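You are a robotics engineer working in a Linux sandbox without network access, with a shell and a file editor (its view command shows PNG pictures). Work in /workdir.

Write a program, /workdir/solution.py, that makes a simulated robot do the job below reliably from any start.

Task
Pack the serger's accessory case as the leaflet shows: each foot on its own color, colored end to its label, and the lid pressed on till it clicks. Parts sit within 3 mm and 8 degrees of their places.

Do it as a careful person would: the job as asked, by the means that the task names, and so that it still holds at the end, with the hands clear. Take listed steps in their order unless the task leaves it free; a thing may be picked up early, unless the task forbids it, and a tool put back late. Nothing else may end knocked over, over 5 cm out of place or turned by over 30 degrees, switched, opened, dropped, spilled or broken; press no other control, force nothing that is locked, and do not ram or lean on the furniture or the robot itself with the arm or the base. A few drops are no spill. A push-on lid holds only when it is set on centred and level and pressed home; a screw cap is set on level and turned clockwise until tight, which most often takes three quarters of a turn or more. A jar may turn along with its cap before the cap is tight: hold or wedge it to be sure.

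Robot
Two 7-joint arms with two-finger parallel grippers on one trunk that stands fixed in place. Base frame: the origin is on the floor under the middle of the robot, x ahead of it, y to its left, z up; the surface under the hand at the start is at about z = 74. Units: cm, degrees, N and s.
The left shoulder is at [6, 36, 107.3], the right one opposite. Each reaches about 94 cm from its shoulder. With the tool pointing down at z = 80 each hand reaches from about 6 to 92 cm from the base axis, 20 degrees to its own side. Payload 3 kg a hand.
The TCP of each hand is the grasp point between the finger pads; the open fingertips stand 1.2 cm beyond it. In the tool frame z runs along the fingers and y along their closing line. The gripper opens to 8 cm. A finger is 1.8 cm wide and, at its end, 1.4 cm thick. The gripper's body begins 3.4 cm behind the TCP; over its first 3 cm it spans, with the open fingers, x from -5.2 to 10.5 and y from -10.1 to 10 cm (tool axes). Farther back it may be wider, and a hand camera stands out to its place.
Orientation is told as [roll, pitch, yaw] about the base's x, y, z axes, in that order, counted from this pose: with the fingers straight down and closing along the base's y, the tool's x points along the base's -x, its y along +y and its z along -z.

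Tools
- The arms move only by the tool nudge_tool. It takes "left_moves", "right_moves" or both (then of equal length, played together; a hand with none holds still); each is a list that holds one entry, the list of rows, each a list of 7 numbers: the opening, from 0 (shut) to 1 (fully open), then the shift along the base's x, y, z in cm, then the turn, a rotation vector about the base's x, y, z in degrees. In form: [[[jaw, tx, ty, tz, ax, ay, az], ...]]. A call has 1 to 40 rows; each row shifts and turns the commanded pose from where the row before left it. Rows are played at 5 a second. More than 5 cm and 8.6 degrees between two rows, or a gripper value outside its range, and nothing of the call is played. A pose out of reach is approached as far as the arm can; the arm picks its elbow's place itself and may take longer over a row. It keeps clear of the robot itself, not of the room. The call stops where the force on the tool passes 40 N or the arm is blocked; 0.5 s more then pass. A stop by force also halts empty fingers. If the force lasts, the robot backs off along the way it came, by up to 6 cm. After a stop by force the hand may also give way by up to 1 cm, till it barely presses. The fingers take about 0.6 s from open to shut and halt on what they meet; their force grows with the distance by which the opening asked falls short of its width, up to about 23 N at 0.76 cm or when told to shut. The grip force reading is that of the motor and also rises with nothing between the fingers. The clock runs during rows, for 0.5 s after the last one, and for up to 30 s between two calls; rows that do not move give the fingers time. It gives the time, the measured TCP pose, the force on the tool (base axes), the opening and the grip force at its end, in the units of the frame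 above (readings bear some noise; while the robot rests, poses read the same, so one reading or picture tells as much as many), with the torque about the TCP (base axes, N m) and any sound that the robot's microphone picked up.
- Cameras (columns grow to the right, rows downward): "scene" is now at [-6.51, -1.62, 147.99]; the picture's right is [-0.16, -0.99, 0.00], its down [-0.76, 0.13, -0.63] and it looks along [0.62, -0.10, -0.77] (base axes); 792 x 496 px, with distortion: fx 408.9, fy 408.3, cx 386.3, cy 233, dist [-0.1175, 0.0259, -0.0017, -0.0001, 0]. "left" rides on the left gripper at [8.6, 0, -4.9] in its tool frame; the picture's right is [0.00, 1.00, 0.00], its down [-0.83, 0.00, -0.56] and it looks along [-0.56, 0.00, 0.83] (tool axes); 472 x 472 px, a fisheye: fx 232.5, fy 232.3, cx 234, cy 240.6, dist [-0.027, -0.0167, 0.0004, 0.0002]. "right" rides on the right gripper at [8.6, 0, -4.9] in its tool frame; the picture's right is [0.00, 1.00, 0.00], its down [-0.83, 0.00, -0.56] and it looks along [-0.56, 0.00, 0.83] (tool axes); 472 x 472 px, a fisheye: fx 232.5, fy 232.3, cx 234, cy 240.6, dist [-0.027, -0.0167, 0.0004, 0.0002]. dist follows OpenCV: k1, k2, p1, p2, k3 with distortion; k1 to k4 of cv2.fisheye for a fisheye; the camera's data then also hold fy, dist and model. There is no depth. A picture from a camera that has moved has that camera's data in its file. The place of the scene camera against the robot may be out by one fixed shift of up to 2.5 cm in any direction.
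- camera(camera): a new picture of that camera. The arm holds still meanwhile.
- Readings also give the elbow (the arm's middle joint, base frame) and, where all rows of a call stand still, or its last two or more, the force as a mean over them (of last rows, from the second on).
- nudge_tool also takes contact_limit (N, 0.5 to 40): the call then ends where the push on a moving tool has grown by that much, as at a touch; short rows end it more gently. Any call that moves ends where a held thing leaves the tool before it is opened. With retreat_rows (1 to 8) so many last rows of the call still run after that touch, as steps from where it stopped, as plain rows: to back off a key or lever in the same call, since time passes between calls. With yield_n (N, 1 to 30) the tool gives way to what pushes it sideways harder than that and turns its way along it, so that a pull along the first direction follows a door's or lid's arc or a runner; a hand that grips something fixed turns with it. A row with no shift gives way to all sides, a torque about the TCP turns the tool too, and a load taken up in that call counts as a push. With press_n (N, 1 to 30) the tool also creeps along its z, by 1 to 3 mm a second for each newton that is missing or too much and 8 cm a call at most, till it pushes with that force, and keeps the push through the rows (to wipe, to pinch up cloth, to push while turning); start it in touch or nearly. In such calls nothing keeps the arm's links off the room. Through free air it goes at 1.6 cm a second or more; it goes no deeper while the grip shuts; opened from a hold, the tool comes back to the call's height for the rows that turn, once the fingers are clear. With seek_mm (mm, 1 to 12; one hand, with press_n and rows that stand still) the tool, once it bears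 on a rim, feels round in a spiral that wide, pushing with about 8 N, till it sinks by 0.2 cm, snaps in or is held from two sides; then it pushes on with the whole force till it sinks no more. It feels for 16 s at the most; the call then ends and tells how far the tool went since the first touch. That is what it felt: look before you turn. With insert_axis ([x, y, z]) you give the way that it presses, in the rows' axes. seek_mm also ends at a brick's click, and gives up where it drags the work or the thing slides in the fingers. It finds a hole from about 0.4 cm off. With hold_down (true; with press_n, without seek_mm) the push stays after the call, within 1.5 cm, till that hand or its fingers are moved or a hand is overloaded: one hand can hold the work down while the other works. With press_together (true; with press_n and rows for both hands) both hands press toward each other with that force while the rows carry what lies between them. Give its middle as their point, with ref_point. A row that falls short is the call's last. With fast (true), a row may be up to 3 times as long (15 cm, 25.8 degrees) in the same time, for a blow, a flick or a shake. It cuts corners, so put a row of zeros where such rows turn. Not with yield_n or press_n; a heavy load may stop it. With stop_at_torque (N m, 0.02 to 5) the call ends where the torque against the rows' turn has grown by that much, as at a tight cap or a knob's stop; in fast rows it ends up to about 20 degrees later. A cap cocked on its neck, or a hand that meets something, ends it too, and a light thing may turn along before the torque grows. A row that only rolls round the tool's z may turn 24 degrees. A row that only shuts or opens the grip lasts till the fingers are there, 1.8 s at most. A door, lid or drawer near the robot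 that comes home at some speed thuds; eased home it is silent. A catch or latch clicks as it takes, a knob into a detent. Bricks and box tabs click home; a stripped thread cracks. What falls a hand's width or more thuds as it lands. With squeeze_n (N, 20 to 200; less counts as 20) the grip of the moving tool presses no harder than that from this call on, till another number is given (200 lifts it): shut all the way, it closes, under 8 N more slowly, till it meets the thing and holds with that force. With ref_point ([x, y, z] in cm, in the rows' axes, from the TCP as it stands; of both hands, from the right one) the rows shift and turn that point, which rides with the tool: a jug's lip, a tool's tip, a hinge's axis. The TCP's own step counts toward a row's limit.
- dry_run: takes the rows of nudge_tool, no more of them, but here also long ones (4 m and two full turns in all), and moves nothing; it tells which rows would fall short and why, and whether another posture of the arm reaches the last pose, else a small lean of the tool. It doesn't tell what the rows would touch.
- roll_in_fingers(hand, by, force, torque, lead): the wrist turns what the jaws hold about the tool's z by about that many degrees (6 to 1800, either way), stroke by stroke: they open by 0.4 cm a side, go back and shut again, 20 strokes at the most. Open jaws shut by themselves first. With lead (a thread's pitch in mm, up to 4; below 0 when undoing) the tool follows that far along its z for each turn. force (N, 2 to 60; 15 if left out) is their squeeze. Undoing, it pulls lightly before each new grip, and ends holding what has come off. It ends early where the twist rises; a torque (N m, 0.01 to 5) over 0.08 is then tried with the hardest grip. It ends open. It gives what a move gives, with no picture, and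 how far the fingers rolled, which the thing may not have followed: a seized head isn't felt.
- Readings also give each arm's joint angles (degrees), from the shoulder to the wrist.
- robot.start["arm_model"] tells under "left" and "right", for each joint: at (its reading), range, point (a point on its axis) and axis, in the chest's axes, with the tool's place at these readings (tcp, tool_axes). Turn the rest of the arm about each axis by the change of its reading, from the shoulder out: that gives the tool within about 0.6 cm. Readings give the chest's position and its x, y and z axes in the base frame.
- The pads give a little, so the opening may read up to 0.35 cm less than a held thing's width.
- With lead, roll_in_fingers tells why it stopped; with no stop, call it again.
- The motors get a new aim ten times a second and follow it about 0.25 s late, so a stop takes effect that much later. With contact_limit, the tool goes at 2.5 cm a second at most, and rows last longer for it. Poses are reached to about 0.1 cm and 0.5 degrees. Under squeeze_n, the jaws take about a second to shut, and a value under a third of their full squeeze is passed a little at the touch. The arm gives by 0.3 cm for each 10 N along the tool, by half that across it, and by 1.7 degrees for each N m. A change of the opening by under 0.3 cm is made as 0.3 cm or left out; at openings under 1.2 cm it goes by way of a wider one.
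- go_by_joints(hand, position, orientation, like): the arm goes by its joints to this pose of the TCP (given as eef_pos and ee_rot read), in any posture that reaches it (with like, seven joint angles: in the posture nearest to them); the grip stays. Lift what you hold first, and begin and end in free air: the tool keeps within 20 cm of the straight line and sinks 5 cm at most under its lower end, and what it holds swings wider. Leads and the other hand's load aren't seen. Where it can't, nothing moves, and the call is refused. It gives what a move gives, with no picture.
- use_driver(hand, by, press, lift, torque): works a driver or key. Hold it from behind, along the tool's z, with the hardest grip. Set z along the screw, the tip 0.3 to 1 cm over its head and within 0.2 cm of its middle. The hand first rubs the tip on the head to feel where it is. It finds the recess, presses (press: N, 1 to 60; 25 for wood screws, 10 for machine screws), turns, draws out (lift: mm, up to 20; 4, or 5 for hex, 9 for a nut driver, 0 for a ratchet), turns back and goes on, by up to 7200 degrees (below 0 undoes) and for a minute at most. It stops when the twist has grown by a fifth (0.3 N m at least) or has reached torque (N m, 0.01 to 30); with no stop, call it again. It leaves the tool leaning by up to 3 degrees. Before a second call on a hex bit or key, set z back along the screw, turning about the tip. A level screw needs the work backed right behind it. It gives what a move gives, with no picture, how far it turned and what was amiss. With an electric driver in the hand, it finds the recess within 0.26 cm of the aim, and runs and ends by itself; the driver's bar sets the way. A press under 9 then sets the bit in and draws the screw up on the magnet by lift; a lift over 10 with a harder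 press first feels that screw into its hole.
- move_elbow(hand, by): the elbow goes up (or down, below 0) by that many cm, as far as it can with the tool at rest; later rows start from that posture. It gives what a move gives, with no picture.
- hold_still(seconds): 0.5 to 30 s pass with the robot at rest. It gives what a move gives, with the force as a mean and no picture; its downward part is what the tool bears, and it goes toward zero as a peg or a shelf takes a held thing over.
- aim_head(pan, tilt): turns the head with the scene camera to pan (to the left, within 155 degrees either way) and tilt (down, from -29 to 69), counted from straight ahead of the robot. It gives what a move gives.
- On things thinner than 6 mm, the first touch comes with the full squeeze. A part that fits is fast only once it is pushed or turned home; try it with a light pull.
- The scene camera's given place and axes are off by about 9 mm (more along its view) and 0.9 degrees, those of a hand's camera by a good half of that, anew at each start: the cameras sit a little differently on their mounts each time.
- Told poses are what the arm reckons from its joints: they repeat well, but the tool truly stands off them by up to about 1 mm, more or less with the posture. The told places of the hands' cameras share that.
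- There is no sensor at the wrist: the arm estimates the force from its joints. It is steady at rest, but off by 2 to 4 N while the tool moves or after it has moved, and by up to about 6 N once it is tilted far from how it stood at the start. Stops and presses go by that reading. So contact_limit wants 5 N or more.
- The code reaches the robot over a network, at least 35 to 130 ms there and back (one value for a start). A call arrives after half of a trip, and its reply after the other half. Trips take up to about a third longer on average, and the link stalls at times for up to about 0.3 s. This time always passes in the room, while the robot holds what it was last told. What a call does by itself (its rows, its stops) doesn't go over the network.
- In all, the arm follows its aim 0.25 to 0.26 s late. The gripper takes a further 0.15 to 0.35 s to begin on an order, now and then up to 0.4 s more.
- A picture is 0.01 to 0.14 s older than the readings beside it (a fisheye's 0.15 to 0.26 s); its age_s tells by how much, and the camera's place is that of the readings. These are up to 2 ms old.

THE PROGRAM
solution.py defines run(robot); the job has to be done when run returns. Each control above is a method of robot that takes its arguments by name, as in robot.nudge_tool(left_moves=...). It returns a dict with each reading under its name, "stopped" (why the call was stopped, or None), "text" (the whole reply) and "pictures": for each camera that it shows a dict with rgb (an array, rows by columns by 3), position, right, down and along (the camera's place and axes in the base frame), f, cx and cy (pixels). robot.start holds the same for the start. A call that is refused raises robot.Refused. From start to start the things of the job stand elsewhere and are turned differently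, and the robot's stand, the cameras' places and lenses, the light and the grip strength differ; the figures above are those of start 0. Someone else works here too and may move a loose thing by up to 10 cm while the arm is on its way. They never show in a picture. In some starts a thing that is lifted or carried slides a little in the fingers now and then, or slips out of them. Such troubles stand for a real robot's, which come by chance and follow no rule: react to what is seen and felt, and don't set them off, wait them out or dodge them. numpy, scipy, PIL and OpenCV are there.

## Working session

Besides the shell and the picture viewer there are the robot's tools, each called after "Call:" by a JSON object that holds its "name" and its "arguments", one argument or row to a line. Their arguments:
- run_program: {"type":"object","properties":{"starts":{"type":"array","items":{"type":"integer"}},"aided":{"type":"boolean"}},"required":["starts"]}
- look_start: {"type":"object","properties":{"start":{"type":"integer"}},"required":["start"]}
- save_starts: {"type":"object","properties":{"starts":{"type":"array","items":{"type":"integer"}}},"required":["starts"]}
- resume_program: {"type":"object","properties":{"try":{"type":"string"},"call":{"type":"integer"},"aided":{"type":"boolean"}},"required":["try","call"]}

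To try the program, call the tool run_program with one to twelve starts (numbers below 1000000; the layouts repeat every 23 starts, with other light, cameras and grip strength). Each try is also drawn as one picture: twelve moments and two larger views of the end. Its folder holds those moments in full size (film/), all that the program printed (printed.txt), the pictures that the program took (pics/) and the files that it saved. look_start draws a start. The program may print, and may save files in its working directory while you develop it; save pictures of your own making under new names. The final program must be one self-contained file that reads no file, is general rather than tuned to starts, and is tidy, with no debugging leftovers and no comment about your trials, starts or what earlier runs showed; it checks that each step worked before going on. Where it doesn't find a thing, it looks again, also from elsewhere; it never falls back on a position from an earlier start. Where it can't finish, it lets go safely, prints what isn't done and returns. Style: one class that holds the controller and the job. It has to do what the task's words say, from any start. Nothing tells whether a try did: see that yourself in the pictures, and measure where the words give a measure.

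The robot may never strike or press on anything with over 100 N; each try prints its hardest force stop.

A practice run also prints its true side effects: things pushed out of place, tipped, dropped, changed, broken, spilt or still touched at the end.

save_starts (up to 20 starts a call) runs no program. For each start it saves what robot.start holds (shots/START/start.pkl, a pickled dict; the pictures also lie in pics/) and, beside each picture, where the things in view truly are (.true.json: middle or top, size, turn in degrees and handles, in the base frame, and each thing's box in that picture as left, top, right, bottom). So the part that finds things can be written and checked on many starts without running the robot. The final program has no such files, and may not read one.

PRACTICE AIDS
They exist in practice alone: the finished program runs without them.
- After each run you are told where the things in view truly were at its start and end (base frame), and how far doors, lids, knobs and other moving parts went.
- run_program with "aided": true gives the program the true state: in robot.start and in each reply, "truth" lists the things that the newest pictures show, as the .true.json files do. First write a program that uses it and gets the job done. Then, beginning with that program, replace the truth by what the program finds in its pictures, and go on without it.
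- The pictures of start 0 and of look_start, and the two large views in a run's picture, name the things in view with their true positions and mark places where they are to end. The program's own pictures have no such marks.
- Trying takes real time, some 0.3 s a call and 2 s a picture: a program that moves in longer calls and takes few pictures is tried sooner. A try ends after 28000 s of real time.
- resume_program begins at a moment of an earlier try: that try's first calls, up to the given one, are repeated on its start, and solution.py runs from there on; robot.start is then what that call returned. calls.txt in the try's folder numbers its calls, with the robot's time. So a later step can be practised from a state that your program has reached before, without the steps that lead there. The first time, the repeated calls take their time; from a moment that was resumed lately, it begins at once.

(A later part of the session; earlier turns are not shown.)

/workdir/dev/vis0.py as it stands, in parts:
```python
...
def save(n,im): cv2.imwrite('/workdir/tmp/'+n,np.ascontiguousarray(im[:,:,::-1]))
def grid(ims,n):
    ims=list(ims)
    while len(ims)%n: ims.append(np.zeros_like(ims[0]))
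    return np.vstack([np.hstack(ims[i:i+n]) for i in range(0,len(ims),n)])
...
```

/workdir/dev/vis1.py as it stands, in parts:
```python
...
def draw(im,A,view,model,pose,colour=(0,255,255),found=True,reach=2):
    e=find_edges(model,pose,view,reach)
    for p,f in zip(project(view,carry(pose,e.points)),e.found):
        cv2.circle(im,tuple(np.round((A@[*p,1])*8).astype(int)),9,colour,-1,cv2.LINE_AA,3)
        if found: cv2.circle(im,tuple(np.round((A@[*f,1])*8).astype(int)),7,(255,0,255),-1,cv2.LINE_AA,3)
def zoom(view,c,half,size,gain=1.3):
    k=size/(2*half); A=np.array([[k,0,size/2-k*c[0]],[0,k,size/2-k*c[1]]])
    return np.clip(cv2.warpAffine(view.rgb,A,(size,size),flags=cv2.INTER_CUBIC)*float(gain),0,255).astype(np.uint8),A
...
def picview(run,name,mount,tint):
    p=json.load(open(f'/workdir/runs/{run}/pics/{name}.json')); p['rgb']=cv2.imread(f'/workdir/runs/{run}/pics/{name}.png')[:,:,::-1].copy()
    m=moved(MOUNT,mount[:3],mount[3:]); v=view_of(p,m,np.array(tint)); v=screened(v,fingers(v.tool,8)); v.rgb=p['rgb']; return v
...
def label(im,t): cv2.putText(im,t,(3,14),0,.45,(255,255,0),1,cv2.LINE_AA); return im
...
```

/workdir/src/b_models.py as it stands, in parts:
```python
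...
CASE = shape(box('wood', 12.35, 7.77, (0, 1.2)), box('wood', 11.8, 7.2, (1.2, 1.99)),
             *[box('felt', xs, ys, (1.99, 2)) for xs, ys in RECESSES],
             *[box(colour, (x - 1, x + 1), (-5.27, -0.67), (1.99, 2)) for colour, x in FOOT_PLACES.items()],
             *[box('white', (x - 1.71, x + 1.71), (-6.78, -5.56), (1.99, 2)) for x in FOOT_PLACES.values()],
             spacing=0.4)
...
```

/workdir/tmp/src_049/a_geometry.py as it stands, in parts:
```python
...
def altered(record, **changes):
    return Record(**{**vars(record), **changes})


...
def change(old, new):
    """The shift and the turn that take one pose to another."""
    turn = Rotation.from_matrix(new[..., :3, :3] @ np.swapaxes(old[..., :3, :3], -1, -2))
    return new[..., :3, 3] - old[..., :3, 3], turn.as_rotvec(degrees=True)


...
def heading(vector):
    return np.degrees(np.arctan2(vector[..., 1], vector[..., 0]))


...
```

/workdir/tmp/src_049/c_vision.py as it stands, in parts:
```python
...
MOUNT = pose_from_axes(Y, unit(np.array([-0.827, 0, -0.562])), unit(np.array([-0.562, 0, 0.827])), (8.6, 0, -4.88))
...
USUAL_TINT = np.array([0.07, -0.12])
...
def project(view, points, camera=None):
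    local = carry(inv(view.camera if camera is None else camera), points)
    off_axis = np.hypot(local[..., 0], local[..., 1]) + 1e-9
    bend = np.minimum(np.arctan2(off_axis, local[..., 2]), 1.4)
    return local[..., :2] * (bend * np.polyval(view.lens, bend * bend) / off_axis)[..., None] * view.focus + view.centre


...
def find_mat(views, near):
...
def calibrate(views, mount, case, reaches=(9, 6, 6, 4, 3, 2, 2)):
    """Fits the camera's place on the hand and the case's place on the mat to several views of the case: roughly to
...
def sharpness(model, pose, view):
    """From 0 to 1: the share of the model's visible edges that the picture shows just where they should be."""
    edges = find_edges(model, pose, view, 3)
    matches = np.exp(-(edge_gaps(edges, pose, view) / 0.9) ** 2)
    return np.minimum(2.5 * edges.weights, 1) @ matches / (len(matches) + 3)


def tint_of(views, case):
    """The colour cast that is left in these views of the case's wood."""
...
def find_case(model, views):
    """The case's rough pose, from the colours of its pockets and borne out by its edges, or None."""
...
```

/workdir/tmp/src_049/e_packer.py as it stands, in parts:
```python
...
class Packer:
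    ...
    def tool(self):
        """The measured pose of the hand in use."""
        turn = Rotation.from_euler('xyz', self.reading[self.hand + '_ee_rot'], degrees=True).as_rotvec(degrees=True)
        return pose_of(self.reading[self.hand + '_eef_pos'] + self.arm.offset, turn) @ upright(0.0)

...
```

Call:
{"name": "run_program", "arguments": {
  "starts": [1024,1025,1026,1027,1028,1029,1030,1031,1032,1033,1034]
}}

```text
start 1024: the program ran to its end; ended at 899 s after 472 calls; force stops 0; side effects: none; picture: runs/051_start1024/film.png
truly, at the start (base frame, cm): accessory case middle [70.3, 3.6, 75.9], turned 88.0 degrees; blind hem foot middle [61.7, 44.2, 74.7], turned -10.0 degrees; elastic foot middle [62.7, 21.4, 75.6], turned 124.0 degrees; piping foot middle [86.0, 38.0, 75.6], turned -13.0 degrees; beading foot middle [58.2, 30.7, 74.8], turned 98.0 degrees; ruffle foot middle [92.9, 35.9, 75.3], turned 46.0 degrees; cording foot middle [71.4, 44.6, 74.8], turned -62.0 degrees; oil bottle middle [73.5, 33.5, 75.7], turned 134.0 degrees; needle case middle [86.6, 10.0, 75.6], turned 27.0 degrees; thimble middle [57.5, 6.7, 75.1], turned -175.0 degrees; looper brush middle [93.1, 22.2, 74.7], turned 82.0 degrees; needle inserter middle [81.9, 31.7, 75.6], turned 87.0 degrees; accessory case lid middle [79.3, -27.9, 77.7], turned 81.0 degrees; accessory board middle [76.2, 1.0, 74.4], turned -90.0 degrees
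truly, at the end (base frame, cm): accessory case middle [70.3, 3.6, 75.9], turned 88.0 degrees; blind hem foot middle [73.0, -6.0, 77.1], turned 88.0 degrees; elastic foot middle [73.1, -2.2, 77.1], turned 88.0 degrees; piping foot middle [73.2, 1.6, 77.1], turned 89.0 degrees; beading foot middle [73.4, 5.4, 77.2], turned 88.0 degrees; ruffle foot middle [73.6, 9.2, 77.2], turned 89.0 degrees; cording foot middle [73.6, 13.0, 77.2], turned 88.0 degrees; oil bottle middle [68.3, -3.5, 77.2], turned 88.0 degrees; needle case middle [68.6, 5.5, 77.1], turned 88.0 degrees; thimble middle [68.8, 12.1, 77.5], turned 24.0 degrees; looper brush middle [64.9, -1.9, 77.1], turned 88.0 degrees; needle inserter middle [65.2, 9.8, 77.1], turned 88.0 degrees; accessory case lid middle [70.3, 3.6, 78.9], turned 88.0 degrees; teal t-shirt middle [74.7, -52.1, 76.8], its own corners (two of the hem, then the upper outer ends) [[68.4, -50.3, 74.2], [71.3, -59.0, 74.2], [74.3, -61.7, 74.1], [70.3, -43.8, 74.1]], the middle of its top edge [84.7, -54.2, 74.2], 20% lying open
The case is packed and shut.

start 1025: the program ran to its end; ended at 900 s after 503 calls; force stops 0; side effects: none; picture: runs/051_start1025/film.png
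truly, at the start (base frame, cm): accessory case middle [66.0, 1.0, 75.9], turned -90.0 degrees; blind hem foot middle [82.8, 18.8, 75.6], turned -138.0 degrees; elastic foot middle [63.9, 44.7, 74.7], turned -88.0 degrees; piping foot middle [77.5, 19.9, 75.6], turned -164.0 degrees; beading foot middle [54.3, 29.2, 74.9], turned 175.0 degrees; ruffle foot middle [80.3, 40.6, 75.3], turned -142.0 degrees; cording foot middle [68.9, 19.1, 75.7], turned 79.0 degrees; oil bottle middle [66.0, 31.2, 75.7], turned -130.0 degrees; needle case middle [80.7, 11.0, 75.6], turned -95.0 degrees; thimble middle [69.7, 37.2, 76.0], turned -101.0 degrees; looper brush middle [84.8, 8.6, 75.6], turned 100.0 degrees; needle inserter middle [81.0, 32.1, 75.6], turned 44.0 degrees; accessory case lid middle [65.3, -28.6, 77.7], turned -159.0 degrees; accessory board middle [71.2, 1.0, 74.4], turned -90.0 degrees; accessory case leaflet middle [99.0, -2.5, 87.3], turned -92.0 degrees
truly, at the end (base frame, cm): accessory case middle [66.0, 1.0, 75.9], turned -90.0 degrees; blind hem foot middle [63.0, 10.5, 77.1], turned -90.0 degrees; elastic foot middle [63.0, 6.7, 77.1], turned -90.0 degrees; piping foot middle [63.1, 2.9, 77.1], turned -89.0 degrees; beading foot middle [63.1, -0.9, 77.2], turned -90.0 degrees; ruffle foot middle [63.0, -4.7, 77.2], turned -90.0 degrees; cording foot middle [63.0, -8.5, 77.2], turned -90.0 degrees; oil bottle middle [67.8, 8.2, 77.2], turned -90.0 degrees; needle case middle [67.9, -0.8, 77.1], turned -90.0 degrees; thimble middle [67.9, -7.5, 77.5], turned -85.0 degrees; looper brush middle [71.4, 6.7, 77.1], turned -90.0 degrees; needle inserter middle [71.4, -4.9, 77.1], turned -90.0 degrees; accessory case lid middle [66.0, 1.0, 78.9],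 turned -90.0 degrees; teal t-shirt middle [69.7, -52.1, 76.8], its own corners (two of the hem, then the upper outer ends) [[63.4, -50.3, 74.2], [66.3, -59.0, 74.2], [69.3, -61.7, 74.1], [65.3, -43.9, 74.1]], the middle of its top edge [79.7, -54.2, 74.2], 20% lying open
The case is packed and shut.

start 1026: the program ran to its end; ended at 974 s after 498 calls; force stops 0; side effects: none; picture: runs/051_start1026/film.png
truly, at the start (base frame, cm): accessory case middle [61.0, 6.0, 75.9], turned -90.0 degrees; blind hem foot middle [72.9, 35.5, 75.6], turned -94.0 degrees; elastic foot middle [45.7, 33.9, 74.7], turned 139.0 degrees; piping foot middle [54.0, 31.5, 75.6], turned -77.0 degrees; beading foot middle [69.4, 22.9, 75.7], turned -93.0 degrees; ruffle foot middle [34.7, 34.8, 74.8], turned -100.0 degrees; cording foot middle [52.0, 47.5, 74.8], turned 176.0 degrees; oil bottle middle [85.1, 34.6, 74.8], turned 84.0 degrees; needle case middle [73.2, 9.3, 75.6], turned 1.0 degrees; thimble middle [90.5, 27.6, 75.1], turned -92.0 degrees; looper brush middle [76.6, -7.4, 75.6], turned 53.0 degrees; needle inserter middle [58.6, 38.4, 75.6], turned -103.0 degrees; accessory case lid middle [66.2, -20.5, 77.7], turned 0.0 degrees; accessory board middle [66.2, 6.0, 74.4], turned -90.0 degrees
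truly, at the end (base frame, cm): accessory case middle [61.0, 6.0, 75.9], turned -90.0 degrees; blind hem foot middle [58.0, 15.5, 77.1], turned -90.0 degrees; elastic foot middle [58.1, 11.7, 77.1], turned -90.0 degrees; piping foot middle [58.0, 7.9, 77.1], turned -90.0 degrees; beading foot middle [58.0, 4.1, 77.2], turned -89.0 degrees; ruffle foot middle [58.1, 0.3, 77.2], turned -90.0 degrees; cording foot middle [58.0, -3.4, 77.2], turned -89.0 degrees; oil bottle middle [62.9, 13.1, 77.2], turned -90.0 degrees; needle case middle [62.8, 4.2, 77.1], turned -90.0 degrees; thimble middle [62.8, -2.5, 77.5], turned -122.0 degrees; looper brush middle [66.3, 11.8, 77.1], turned -90.0 degrees; needle inserter middle [66.4, 0.0, 77.1], turned -90.0 degrees; accessory case lid middle [61.0, 6.0, 78.9], turned 90.0 degrees; teal t-shirt middle [64.7, -47.1, 76.8], its own corners (two of the hem, then the upper outer ends) [[58.4, -45.3, 74.2], [61.3, -54.0, 74.2], [64.3, -56.7, 74.1], [60.3, -38.8, 74.1]], the middle of its top edge [74.7, -49.2, 74.2], 20% lying open
The case is packed and shut.

start 1027: the program ran to its end; ended at 816 s after 461 calls; force stops 0; side effects: none; picture: runs/051_start1027/film.png
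truly, at the start (base frame, cm): accessory case middle [60.8, 5.5, 75.9], turned -92.0 degrees; blind hem foot middle [57.1, 33.1, 75.6], turned -165.0 degrees; elastic foot middle [51.2, 31.9, 75.4], turned -30.0 degrees; piping foot middle [86.9, 28.4, 74.7], turned 162.0 degrees; beading foot middle [78.6, 20.4, 75.7], turned -89.0 degrees; ruffle foot middle [89.3, 35.9, 74.8], turned 19.0 degrees; cording foot middle [50.2, 42.0, 75.3], turned -130.0 degrees; oil bottle middle [74.2, 41.3, 75.7], turned 74.0 degrees; needle case middle [75.8, 15.1, 75.6], turned -97.0 degrees; thimble middle [52.0, 22.5, 76.0], turned -137.0 degrees; looper brush middle [76.6, -6.8, 75.6], turned -66.0 degrees; needle inserter middle [65.1, 41.4, 75.6], turned 60.0 degrees; accessory case lid middle [65.3, -21.2, 77.7], turned -2.0 degrees; accessory board middle [66.0, 5.3, 74.4], turned -92.0 degrees
truly, at the end (base frame, cm): accessory case middle [60.8, 5.4, 75.9], turned -92.0 degrees; blind hem foot middle [58.1, 15.0, 77.1], turned -91.0 degrees; elastic foot middle [58.0, 11.2, 77.1], turned -91.0 degrees; piping foot middle [57.9, 7.4, 77.1], turned -91.0 degrees; beading foot middle [57.7, 3.6, 77.2], turned -91.0 degrees; ruffle foot middle [57.7, -0.2, 77.2], turned -92.0 degrees; cording foot middle [57.5, -4.0, 77.2], turned -91.0 degrees; oil bottle middle [62.8, 12.6, 77.2], turned -91.0 degrees; needle case middle [62.6, 3.6, 77.1], turned -91.0 degrees; thimble middle [62.4, -3.1, 77.5], turned -136.0 degrees; looper brush middle [66.2, 11.0, 77.1], turned -92.0 degrees; needle inserter middle [65.9, -0.8, 77.1], turned -91.0 degrees; accessory case lid middle [60.8, 5.4, 78.9], turned -92.0 degrees; teal t-shirt middle [64.7, -47.1, 76.8], its own corners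 (two of the hem, then the upper outer ends) [[58.4, -45.3, 74.2], [61.3, -54.0, 74.2], [64.3, -56.7, 74.1], [60.3, -38.8, 74.1]], the middle of its top edge [74.7, -49.2, 74.2], 20% lying open
The case is packed and shut.

start 1028: the program ran to its end; ended at 889 s after 488 calls; force stops 0; side effects: none; picture: runs/051_start1028/film.png
truly, at the start (base frame, cm): accessory case middle [61.6, -9.0, 75.9], turned -80.0 degrees; blind hem foot middle [82.5, 10.9, 75.2], turned -69.0 degrees; elastic foot middle [56.1, 27.2, 75.6], turned 27.0 degrees; piping foot middle [82.5, 18.0, 75.2], turned 154.0 degrees; beading foot middle [47.9, 30.5, 74.8], turned 29.0 degrees; ruffle foot middle [41.9, 22.9, 74.8], turned -63.0 degrees; cording foot middle [70.2, 16.4, 75.7], turned -96.0 degrees; oil bottle middle [71.6, 29.7, 75.2], turned 177.0 degrees; needle case middle [75.6, 0.4, 75.6], turned -95.0 degrees; thimble middle [62.2, 15.1, 76.0], turned 137.0 degrees; looper brush middle [78.7, -11.7, 75.6], turned -92.0 degrees; needle inserter middle [65.8, 22.7, 75.6], turned -130.0 degrees; accessory case lid middle [66.2, -36.1, 77.7], turned 0.0 degrees; accessory board middle [66.1, -9.6, 74.4], turned -90.0 degrees
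truly, at the end (base frame, cm): accessory case middle [61.6, -9.0, 75.9], turned -80.0 degrees; blind hem foot middle [57.1, -0.2, 77.1], turned -80.0 degrees; elastic foot middle [57.8, -3.9, 77.1], turned -81.0 degrees; piping foot middle [58.3, -7.7, 77.1], turned -80.0 degrees; beading foot middle [59.0, -11.4, 77.2], turned -81.0 degrees; ruffle foot middle [59.6, -15.2, 77.2], turned -80.0 degrees; cording foot middle [60.3, -18.9, 77.2], turned -80.0 degrees; oil bottle middle [62.1, -1.7, 77.2], turned -81.0 degrees; needle case middle [63.7, -10.5, 77.1], turned -80.0 degrees; thimble middle [64.9, -17.1, 77.5], turned -47.0 degrees; looper brush middle [65.8, -2.6, 77.1], turned -80.0 degrees; needle inserter middle [67.8, -14.1, 77.1], turned -80.0 degrees; accessory case lid middle [61.6, -9.0, 78.9], turned 100.0 degrees; teal t-shirt middle [64.7, -62.1, 76.8], its own corners (two of the hem, then the upper outer ends) [[58.4, -60.3, 74.2], [61.3, -69.0, 74.2], [64.3, -71.7, 74.1], [60.3, -53.8, 74.1]], the middle of its top edge [74.7, -64.2, 74.2], 20% lying open
The case is packed and shut.

start 1029: the program ran to its end; ended at 933 s after 516 calls; force stops 0; side effects: none; picture: runs/051_start1029/film.png
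truly, at the start (base frame, cm): accessory case middle [66.0, 1.0, 75.9], turned -90.0 degrees; blind hem foot middle [60.3, 30.3, 75.6], turned 127.0 degrees; elastic foot middle [79.9, 40.0, 75.3], turned 55.0 degrees; piping foot middle [94.2, 28.4, 74.7], turned -164.0 degrees; beading foot middle [73.5, 19.4, 75.7], turned 3.0 degrees; ruffle foot middle [50.5, 33.0, 74.8], turned 103.0 degrees; cording foot middle [67.2, 15.8, 75.7], turned -89.0 degrees; oil bottle middle [79.2, 29.4, 75.7], turned 34.0 degrees; needle case middle [79.9, 9.1, 75.6], turned -144.0 degrees; thimble middle [65.4, 25.0, 76.0], turned 34.0 degrees; looper brush middle [81.2, -3.0, 75.6], turned -86.0 degrees; needle inserter middle [68.4, 41.8, 75.2], turned 95.0 degrees; accessory case lid middle [68.9, -24.5, 77.7], turned -176.0 degrees; accessory board middle [71.2, 1.0, 74.4], turned -90.0 degrees; accessory case leaflet middle [98.6, 0.5, 87.3], turned -92.0 degrees
truly, at the end (base frame, cm): accessory case middle [66.0, 1.0, 75.9], turned -90.0 degrees; blind hem foot middle [63.1, 10.5, 77.1], turned -90.0 degrees; elastic foot middle [63.1, 6.7, 77.1], turned -90.0 degrees; piping foot middle [63.0, 2.9, 77.1], turned -90.0 degrees; beading foot middle [63.0, -0.9, 77.2], turned -90.0 degrees; ruffle foot middle [63.1, -4.7, 77.2], turned -90.0 degrees; cording foot middle [63.0, -8.5, 77.2], turned -90.0 degrees; oil bottle middle [67.9, 8.1, 77.2], turned -90.0 degrees; needle case middle [67.9, -0.8, 77.1], turned 90.0 degrees; thimble middle [67.8, -7.5, 77.5], turned 59.0 degrees; looper brush middle [71.4, 6.6, 77.1], turned -90.0 degrees; needle inserter middle [71.4, -5.1, 77.1], turned -90.0 degrees; accessory case lid middle [66.0, 1.0, 78.9], turned -90.0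 degrees; teal t-shirt middle [69.7, -52.1, 76.8], its own corners (two of the hem, then the upper outer ends) [[63.4, -50.3, 74.2], [66.3, -59.0, 74.2], [69.3, -61.7, 74.1], [65.3, -43.9, 74.1]], the middle of its top edge [79.7, -54.2, 74.2], 20% lying open
The case is packed and shut.

start 1030: the program ran to its end; ended at 2943 s after 1110 calls; force stops 0; side effects: none; picture: runs/051_start1030/film.png
truly, at the start (base frame, cm): accessory case middle [66.0, 6.0, 75.9], turned -90.0 degrees; blind hem foot middle [94.0, 35.6, 74.7], turned -72.0 degrees; elastic foot middle [56.8, 35.9, 75.6], turned -152.0 degrees; piping foot middle [67.7, 22.7, 75.6], turned 177.0 degrees; beading foot middle [75.5, 33.5, 75.7], turned -132.0 degrees; ruffle foot middle [53.8, 51.0, 74.8], turned 9.0 degrees; cording foot middle [79.4, 22.5, 75.7], turned -67.0 degrees; oil bottle middle [65.6, 46.4, 75.2], turned 41.0 degrees; needle case middle [80.7, 16.0, 75.6], turned -95.0 degrees; thimble middle [80.8, 35.6, 76.0], turned -78.0 degrees; looper brush middle [76.9, -15.3, 75.6], turned 90.0 degrees; needle inserter middle [91.3, 25.9, 74.7], turned 83.0 degrees; accessory case lid middle [65.3, -21.8, 77.7], turned 81.0 degrees; accessory board middle [71.2, 6.0, 74.4], turned -90.0 degrees
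truly, at the end (base frame, cm): accessory case middle [66.0, 6.1, 75.9], turned -90.0 degrees; blind hem foot middle [97.8, 26.4, 74.7], turned -68.0 degrees; elastic foot middle [62.9, 11.7, 77.1], turned -90.0 degrees; piping foot middle [62.9, 7.9, 77.1], turned -90.0 degrees; beading foot middle [63.0, 4.1, 77.2], turned -90.0 degrees; ruffle foot middle [62.9, 0.4, 77.2], turned -90.0 degrees; cording foot middle [63.1, -3.4, 77.2], turned -89.0 degrees; oil bottle middle [67.7, 13.2, 77.2], turned -90.0 degrees; needle case middle [67.7, 4.3, 77.1], turned -90.0 degrees; thimble middle [67.8, -2.5, 77.5], turned 87.0 degrees; looper brush middle [71.2, 11.9, 77.1], turned -90.0 degrees; needle inserter middle [71.3, 0.0, 77.1], turned -90.0 degrees; accessory case lid middle [65.3, -21.8, 77.7], turned 81.0 degrees; teal t-shirt middle [69.7, -47.1, 76.8], its own corners (two of the hem, then the upper outer ends) [[63.4, -45.3, 74.2], [66.3, -54.0, 74.2], [69.3, -56.7, 74.1], [65.3, -38.8, 74.1]], the middle of its top edge [79.7, -49.2, 74.2], 20% lying open
Not done: blind hem foot, lid (last trouble: there is no way to grip it).

start 1031: the program ran to its end; ended at 1045 s after 598 calls; force stops 0; side effects: none; picture: runs/051_start1031/film.png
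truly, at the start (base frame, cm): accessory case middle [61.0, 6.0, 75.9], turned -90.0 degrees; blind hem foot middle [49.1, 30.8, 74.9], turned 35.0 degrees; elastic foot middle [62.1, 49.8, 74.7], turned 169.0 degrees; piping foot middle [45.2, 13.7, 74.7], turned 141.0 degrees; beading foot middle [80.3, 21.7, 75.7], turned -67.0 degrees; ruffle foot middle [67.9, 43.3, 75.7], turned 46.0 degrees; cording foot middle [72.4, 24.4, 75.7], turned -45.0 degrees; oil bottle middle [81.8, 39.8, 75.7], turned -15.0 degrees; needle case middle [73.8, 11.3, 75.6], turned 4.0 degrees; thimble middle [62.1, 40.0, 76.0], turned -113.0 degrees; looper brush middle [74.3, -5.8, 75.6], turned -57.0 degrees; needle inserter middle [81.3, 30.3, 75.6], turned -165.0 degrees; accessory case lid middle [69.2, -21.2, 77.7], turned 4.0 degrees; accessory board middle [66.2, 6.0, 74.4], turned -90.0 degrees
truly, at the end (base frame, cm): accessory case middle [60.9, 6.1, 75.9], turned -90.0 degrees; blind hem foot middle [57.8, 15.6, 77.1], turned -90.0 degrees; elastic foot middle [57.8, 11.7, 77.1], turned -90.0 degrees; piping foot middle [57.9, 8.0, 77.1], turned -90.0 degrees; beading foot middle [57.9, 4.2, 77.2], turned -89.0 degrees; ruffle foot middle [57.9, 0.4, 77.2], turned -90.0 degrees; cording foot middle [58.0, -3.4, 77.2], turned -90.0 degrees; oil bottle middle [62.7, 13.2, 77.2], turned -90.0 degrees; needle case middle [62.7, 4.2, 77.1], turned -90.0 degrees; thimble middle [62.8, -2.4, 77.5], turned -146.0 degrees; looper brush middle [66.2, 11.8, 77.1], turned -90.0 degrees; needle inserter middle [66.2, 0.0, 77.1], turned -90.0 degrees; accessory case lid middle [60.9, 6.1, 78.9], turned 90.0 degrees; teal t-shirt middle [64.7, -47.1, 76.8], its own corners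 (two of the hem, then the upper outer ends) [[58.4, -45.3, 74.2], [61.3, -54.0, 74.2], [64.3, -56.7, 74.1], [60.3, -38.9, 74.1]], the middle of its top edge [74.7, -49.2, 74.2], 20% lying open
The case is packed and shut.

start 1032: the program ran to its end; ended at 1023 s after 573 calls; force stops 0; side effects: none; picture: runs/051_start1032/film.png
truly, at the start (base frame, cm): accessory case middle [61.0, 6.0, 75.9], turned -90.0 degrees; blind hem foot middle [71.0, -0.2, 75.6], turned -2.0 degrees; elastic foot middle [63.5, 44.9, 75.3], turned 53.0 degrees; piping foot middle [52.2, 30.2, 75.6], turned -160.0 degrees; beading foot middle [79.9, 46.2, 74.8], turned -71.0 degrees; ruffle foot middle [80.0, 22.5, 75.7], turned 26.0 degrees; cording foot middle [39.7, 11.9, 74.8], turned 149.0 degrees; oil bottle middle [88.4, 23.2, 74.8], turned 38.0 degrees; needle case middle [73.1, 11.6, 75.6], turned -92.0 degrees; thimble middle [80.3, 9.6, 76.0], turned -22.0 degrees; looper brush middle [76.9, -17.4, 75.6], turned 93.0 degrees; needle inserter middle [83.9, 39.8, 75.2], turned 17.0 degrees; accessory case lid middle [62.1, -22.1, 77.7], turned 83.0 degrees; accessory board middle [66.2, 6.0, 74.4], turned -90.0 degrees; teal t-shirt middle [64.7, -47.1, 76.8], its own corners (two of the hem, then the upper outer ends) [[58.4, -45.3, 74.2], [61.3, -54.0, 74.2], [64.3, -56.7, 74.1], [60.3, -38.8, 74.1]], the middle of its top edge [74.7, -49.2, 74.2], 20% lying open
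truly, at the end (base frame, cm): accessory case middle [61.0, 6.1, 75.9], turned -90.0 degrees; blind hem foot middle [57.9, 15.5, 77.1], turned -90.0 degrees; elastic foot middle [58.0, 11.8, 77.1], turned -90.0 degrees; piping foot middle [57.9, 7.9, 77.1], turned -90.0 degrees; beading foot middle [58.0, 4.1, 77.2], turned -90.0 degrees; ruffle foot middle [57.9, 0.3, 77.2], turned -90.0 degrees; cording foot middle [58.0, -3.4, 77.2], turned -90.0 degrees; oil bottle middle [62.7, 13.2, 77.2], turned -90.0 degrees; needle case middle [62.8, 4.2, 77.1], turned -90.0 degrees; thimble middle [62.8, -2.4, 77.5], turned -171.0 degrees; looper brush middle [66.3, 11.8, 77.1], turned -90.0 degrees; needle inserter middle [66.2, 0.0, 77.1], turned -90.0 degrees; accessory case lid middle [61.0, 6.1, 78.9], turned 90.0 degrees; teal t-shirt middle [64.7, -47.1, 76.8], its own corners (two of the hem, then the upper outer ends) [[58.4, -45.3, 74.2], [61.3, -54.0, 74.2], [64.3, -56.7, 74.1], [60.3, -38.8, 74.1]], the middle of its top edge [74.7, -49.2, 74.2], 20% lying open
The case is packed and shut.

start 1033: the program ran to its end; ended at 304 s after 130 calls; force stops 0; side effects: none; picture: runs/051_start1033/film.png
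truly, at the start (base frame, cm): accessory case middle [62.1, -11.5, 75.9], turned -90.0 degrees; blind hem foot middle [65.9, 5.7, 75.6], turned 174.0 degrees; elastic foot middle [50.5, 7.5, 75.2], turned 105.0 degrees; piping foot middle [81.3, 11.5, 75.6], turned 14.0 degrees; beading foot middle [60.3, 17.4, 75.7], turned 144.0 degrees; ruffle foot middle [77.0, 0.5, 75.7], turned -48.0 degrees; cording foot middle [62.3, 27.7, 75.4], turned 1.0 degrees; oil bottle middle [52.6, 20.8, 75.7], turned -123.0 degrees; needle case middle [74.1, -9.5, 75.6], turned -145.0 degrees; thimble middle [78.3, -22.8, 76.0], turned -158.0 degrees; looper brush middle [76.0, -33.6, 75.6], turned -101.0 degrees; needle inserter middle [79.6, 24.7, 75.6], turned -109.0 degrees; accessory case lid middle [58.2, -39.7, 77.7], turned -17.0 degrees; accessory board middle [67.3, -11.5, 74.4], turned -90.0 degrees; teal t-shirt middle [64.7, -67.1, 76.8], its own corners (two of the hem, then the upper outer ends) [[58.4, -65.3, 74.2], [61.3, -74.0, 74.2], [64.3, -76.7, 74.1], [60.3, -58.9, 74.1]], the middle of its top edge [74.7, -69.2, 74.2], 20% lying open
truly, at the end (base frame, cm): accessory case middle [62.1, -11.5, 75.9], turned -90.0 degrees; blind hem foot middle [65.9, 5.7, 75.6], turned 174.0 degrees; elastic foot middle [50.5, 7.5, 75.2], turned 105.0 degrees; piping foot middle [81.3, 11.5, 75.6], turned 14.0 degrees; beading foot middle [60.3, 17.4, 75.7], turned 144.0 degrees; ruffle foot middle [77.0, 0.5, 75.7], turned -48.0 degrees; cording foot middle [62.3, 27.7, 75.4], turned 1.0 degrees; oil bottle middle [52.6, 20.8, 75.7], turned -123.0 degrees; needle case middle [74.1, -9.5, 75.6], turned -145.0 degrees; thimble middle [78.3, -22.8, 76.0], turned -158.0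 degrees; looper brush middle [76.0, -33.6, 75.6], turned -101.0 degrees; needle inserter middle [79.6, 24.7, 75.6], turned -109.0 degrees; accessory case lid middle [58.2, -39.7, 77.7], turned -17.0 degrees; teal t-shirt middle [64.7, -67.1, 76.8], its own corners (two of the hem, then the upper outer ends) [[58.4, -65.3, 74.2], [61.3, -74.0, 74.2], [64.3, -76.7, 74.1], [60.3, -58.9, 74.1]], the middle of its top edge [74.7, -69.2, 74.2], 20% lying open
Not done: piping foot, elastic foot, blind hem foot, cording foot, ruffle foot, beading foot, thimble, needle case, oil bottle, needle inserter, looper brush, lid (last trouble: the views of the case do not agree).

start 1034: the program ran to its end; ended at 1280 s after 681 calls; force stops 0; side effects: none; picture: runs/051_start1034/film.png
truly, at the start (base frame, cm): accessory case middle [61.0, 6.0, 75.9], turned -90.0 degrees; blind hem foot middle [87.9, 28.7, 74.7], turned 135.0 degrees; elastic foot middle [44.7, 10.4, 74.7], turned -156.0 degrees; piping foot middle [67.2, 39.9, 75.6], turned -78.0 degrees; beading foot middle [49.9, 38.7, 75.3], turned -74.0 degrees; ruffle foot middle [76.1, 38.5, 75.7], turned 173.0 degrees; cording foot middle [79.8, 29.7, 75.7], turned -20.0 degrees; oil bottle middle [45.1, 32.7, 74.8], turned -161.0 degrees; needle case middle [75.7, 16.0, 75.6], turned -95.0 degrees; thimble middle [79.7, 0.6, 76.0], turned -41.0 degrees; looper brush middle [78.2, -7.2, 75.6], turned 51.0 degrees; needle inserter middle [62.4, 45.8, 75.2], turned 34.0 degrees; accessory case lid middle [52.1, -21.8, 77.5], turned 88.0 degrees; accessory board middle [66.2, 6.0, 74.4], turned -90.0 degrees; accessory case leaflet middle [94.0, 1.8, 87.3], turned -90.0 degrees
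truly, at the end (base frame, cm): accessory case middle [61.0, 5.6, 75.9], turned -89.0 degrees; blind hem foot middle [57.8, 15.0, 77.1], turned -89.0 degrees; elastic foot middle [57.8, 11.3, 77.1], turned -89.0 degrees; piping foot middle [58.0, 7.5, 77.1], turned -88.0 degrees; beading foot middle [58.0, 3.7, 77.2], turned -88.0 degrees; ruffle foot middle [58.0, -0.2, 77.2], turned -89.0 degrees; cording foot middle [58.1, -3.9, 77.2], turned -89.0 degrees; oil bottle middle [62.6, 12.8, 77.2], turned -89.0 degrees; needle case middle [62.8, 3.9, 77.1], turned -89.0 degrees; thimble middle [62.9, -2.8, 77.5], turned 165.0 degrees; looper brush middle [66.2, 11.4, 77.1], turned -89.0 degrees; needle inserter middle [66.3, -0.2, 77.1], turned -89.0 degrees; accessory case lid middle [61.0, 5.6, 78.9], turned 91.0 degrees; teal t-shirt middle [64.7, -47.1, 76.8], its own corners (two of the hem, then the upper outer ends) [[58.4, -45.3, 74.2], [61.3, -54.0, 74.2], [64.3, -56.7, 74.1], [60.3, -38.8, 74.1]], the middle of its top edge [74.7, -49.2, 74.2], 20% lying open
The case is packed and shut.
```

```bash
cd /workdir
python3 - <<'E'
L=[l.split() for l in open('/workdir/runs/051_start1033/calls.txt') if l[0].isdigit()]
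print(' '.join('%s%s'%(b[0],b[3][0]) for b in L))
E
ls runs/051_start1033/pics | grep png | tr '\n' ' '; cat runs/051_start1033/pics/$(ls runs/051_start1033/pics | grep json | head -1) | head -c 600
```

```text
1n 2c 3n 4c 5n 6c 7n 8c 9n 10g 11n 12c 13n 14c 15n 16c 17n 18c 19n 20c 21n 22c 23n 24c 25n 26c 27n 28c 29n 30c 31n 32c 33n 34c 35n 36c 37n 38c 39n 40c 41n 42c 43n 44c 45n 46c 47n 48c 49n 50g 51n 52c 53n 54c 55n 56c 57n 58c 59n 60c 61n 62c 63n 64c 65n 66c 67n 68c 69n 70c 71n 72c 73n 74g 75n 76c 77n 78c 79n 80c 81n 82c 83n 84c 85n 86c 87n 88c 89n 90c 91n 92c 93n 94g 95n 96c 97n 98c 99n 100c 101n 102c 103n 104c 105n 106c 107n 108c 109n 110c 111n 112c 113n 114g 115n 116c 117n 118c 119n 120c 121n 122c 123n 124c 125n 126c 127n 128c 129n 130g
000_left.png 000_right.png 000_scene.png 002_right.png 004_left.png 007_left.png 009_right.png 014_right.png 017_right.png 019_right.png 022_right.png 024_right.png 027_right.png 029_right.png 032_right.png 034_left.png 037_left.png 039_right.png 042_left.png 044_right.png 047_left.png 049_right.png 052_left.png 054_right.png 057_left.png 059_right.png 064_right.png 066_right.png 069_right.png 071_right.png 073_right.png 076_right.png 078_right.png 081_right.png 083_left.png 086_left.png 088_right.png 093_right.png 095_right.png 097_right.png 100_right.png 102_right.png 104_right.png 107_right.png 109_right.png 111_left.png 116_right.png 118_right.png 120_right.png 122_right.png 125_right.png 127_right.png 129_right.png 131_right.png 134_left.png 139_right.png 141_right.png 143_right.png 145_right.png 147_right.png 150_right.png 152_right.png {"position": [56.71, 18.27, 107.21], "right": [-0.0003, 1.0, 0.001], "down": [0.8271, -0.0003, 0.5621], "along": [0.5621, 0.001, -0.8271], "f": 232.5, "cx": 234.0, "cy": 240.6, "fy": 232.3, "dist":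 [-0.027, -0.0167, 0.0004, 0.0002], "model": "fisheye", "age_s": 0.212}
```

View /workdir/runs/051_start1033/film.png

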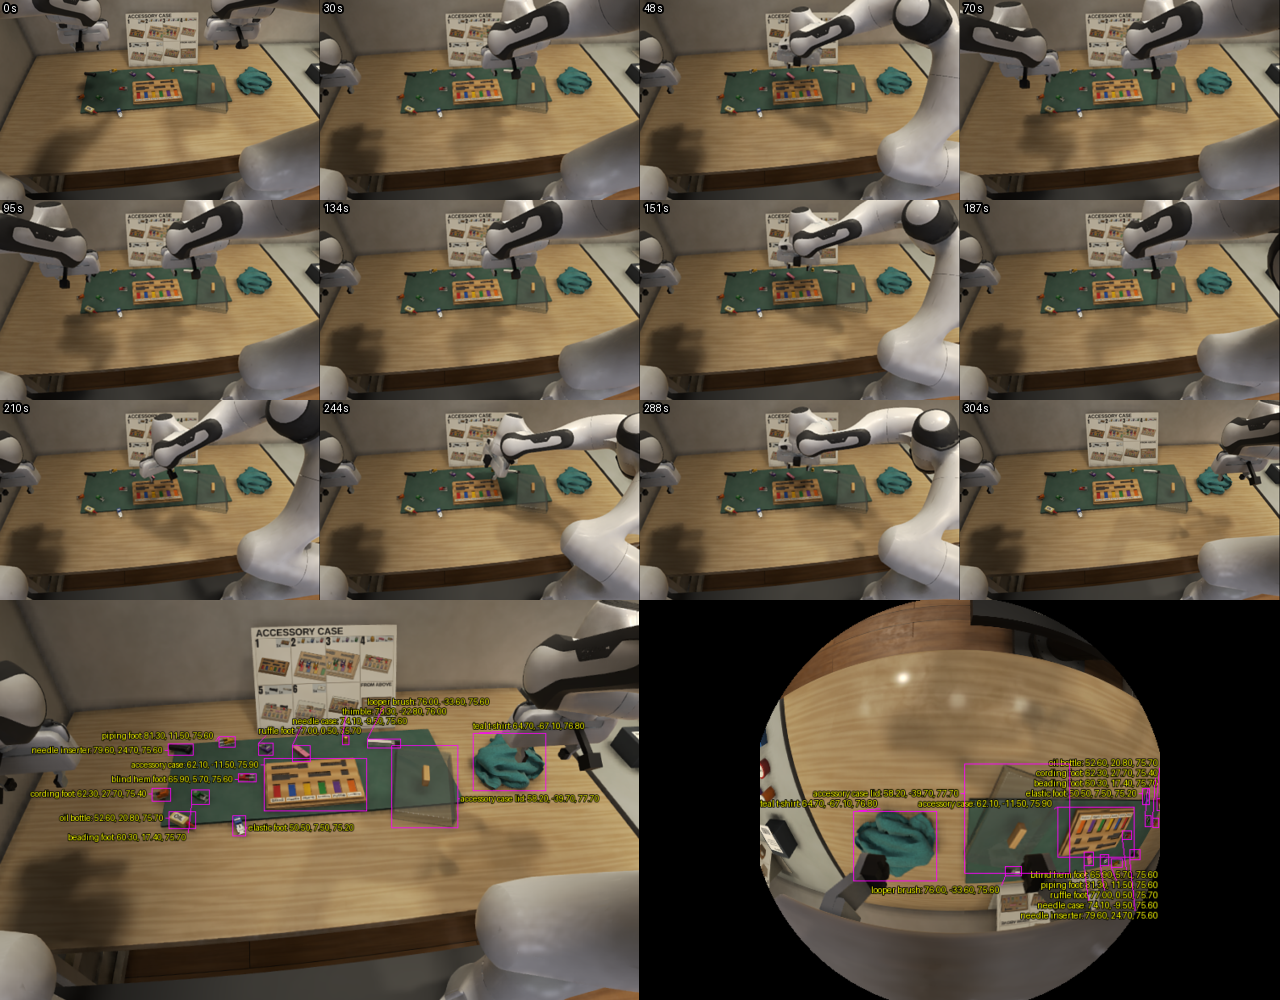

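```bash
cd /workdir && cat > tmp/c33.py <<'E'
exec(open('/workdir/dev/vis1.py').read())
import os
run='051_start1033'
names=[n[:-4] for n in sorted(os.listdir(f'/workdir/runs/{run}/pics')) if n.endswith('png') and not n.startswith('000')]
V={n:picview(run,n,np.zeros(6),USUAL_TINT) for n in names}
def show(p): return None if p is None else np.r_[p[:3,3],heading(p[:3,0])].round(1)
E
cat > tmp/c33a.py <<'E'
exec(open('/workdir/tmp/c33.py').read())
for pair in (names[0:2],names[2:4]):
    case=find_case(CASE,[V[n] for n in pair]); print(pair,show(case))
mat=find_mat([V[n] for n in names[2:4]],case[:3,3]); print('mat',show(mat))
views=[V[n] for n in names[4:11]]; print(names[4:11])
mount,c=calibrate(views,MOUNT,case)
views=[altered(v,camera=v.tool@mount) for v in views]
print(np.r_[change(MOUNT,mount)],show(c),np.round([sharpness(CASE,c,v) for v in views],2),tint_of(views,c))
ims=[]
for n,v in zip(names[:2]+names[4:10],[V[n] for n in names[:2]]+views):
    im,A=zoom(v,project(v,c[None,:3,3])[0],150 if n>'010' else 90,320,1.1); draw(im,A,v,CASE,c,found=False); ims.append(label(im,n))
save('ov.png',grid(ims,4))
E
OMP_NUM_THREADS=1 python3 tmp/c33a.py
```

```text
['002_right', '004_left'] [ 62.1 -11.4  74.9 -90.4]
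['007_left', '009_right'] [ 62.1 -11.4  74.9 -90.3]
mat [87.7 -6.9 74.  18.7]
['014_right', '017_right', '019_right', '022_right', '024_right', '027_right', '029_right']
[ 1.841  0.374 -1.792 -1.586 -1.332  3.941] [ 63.1 -11.   74.9 -94. ] [0.2  0.27 0.25 0.27 0.32 0.25 0.27] [ 0.293 -0.239]
```

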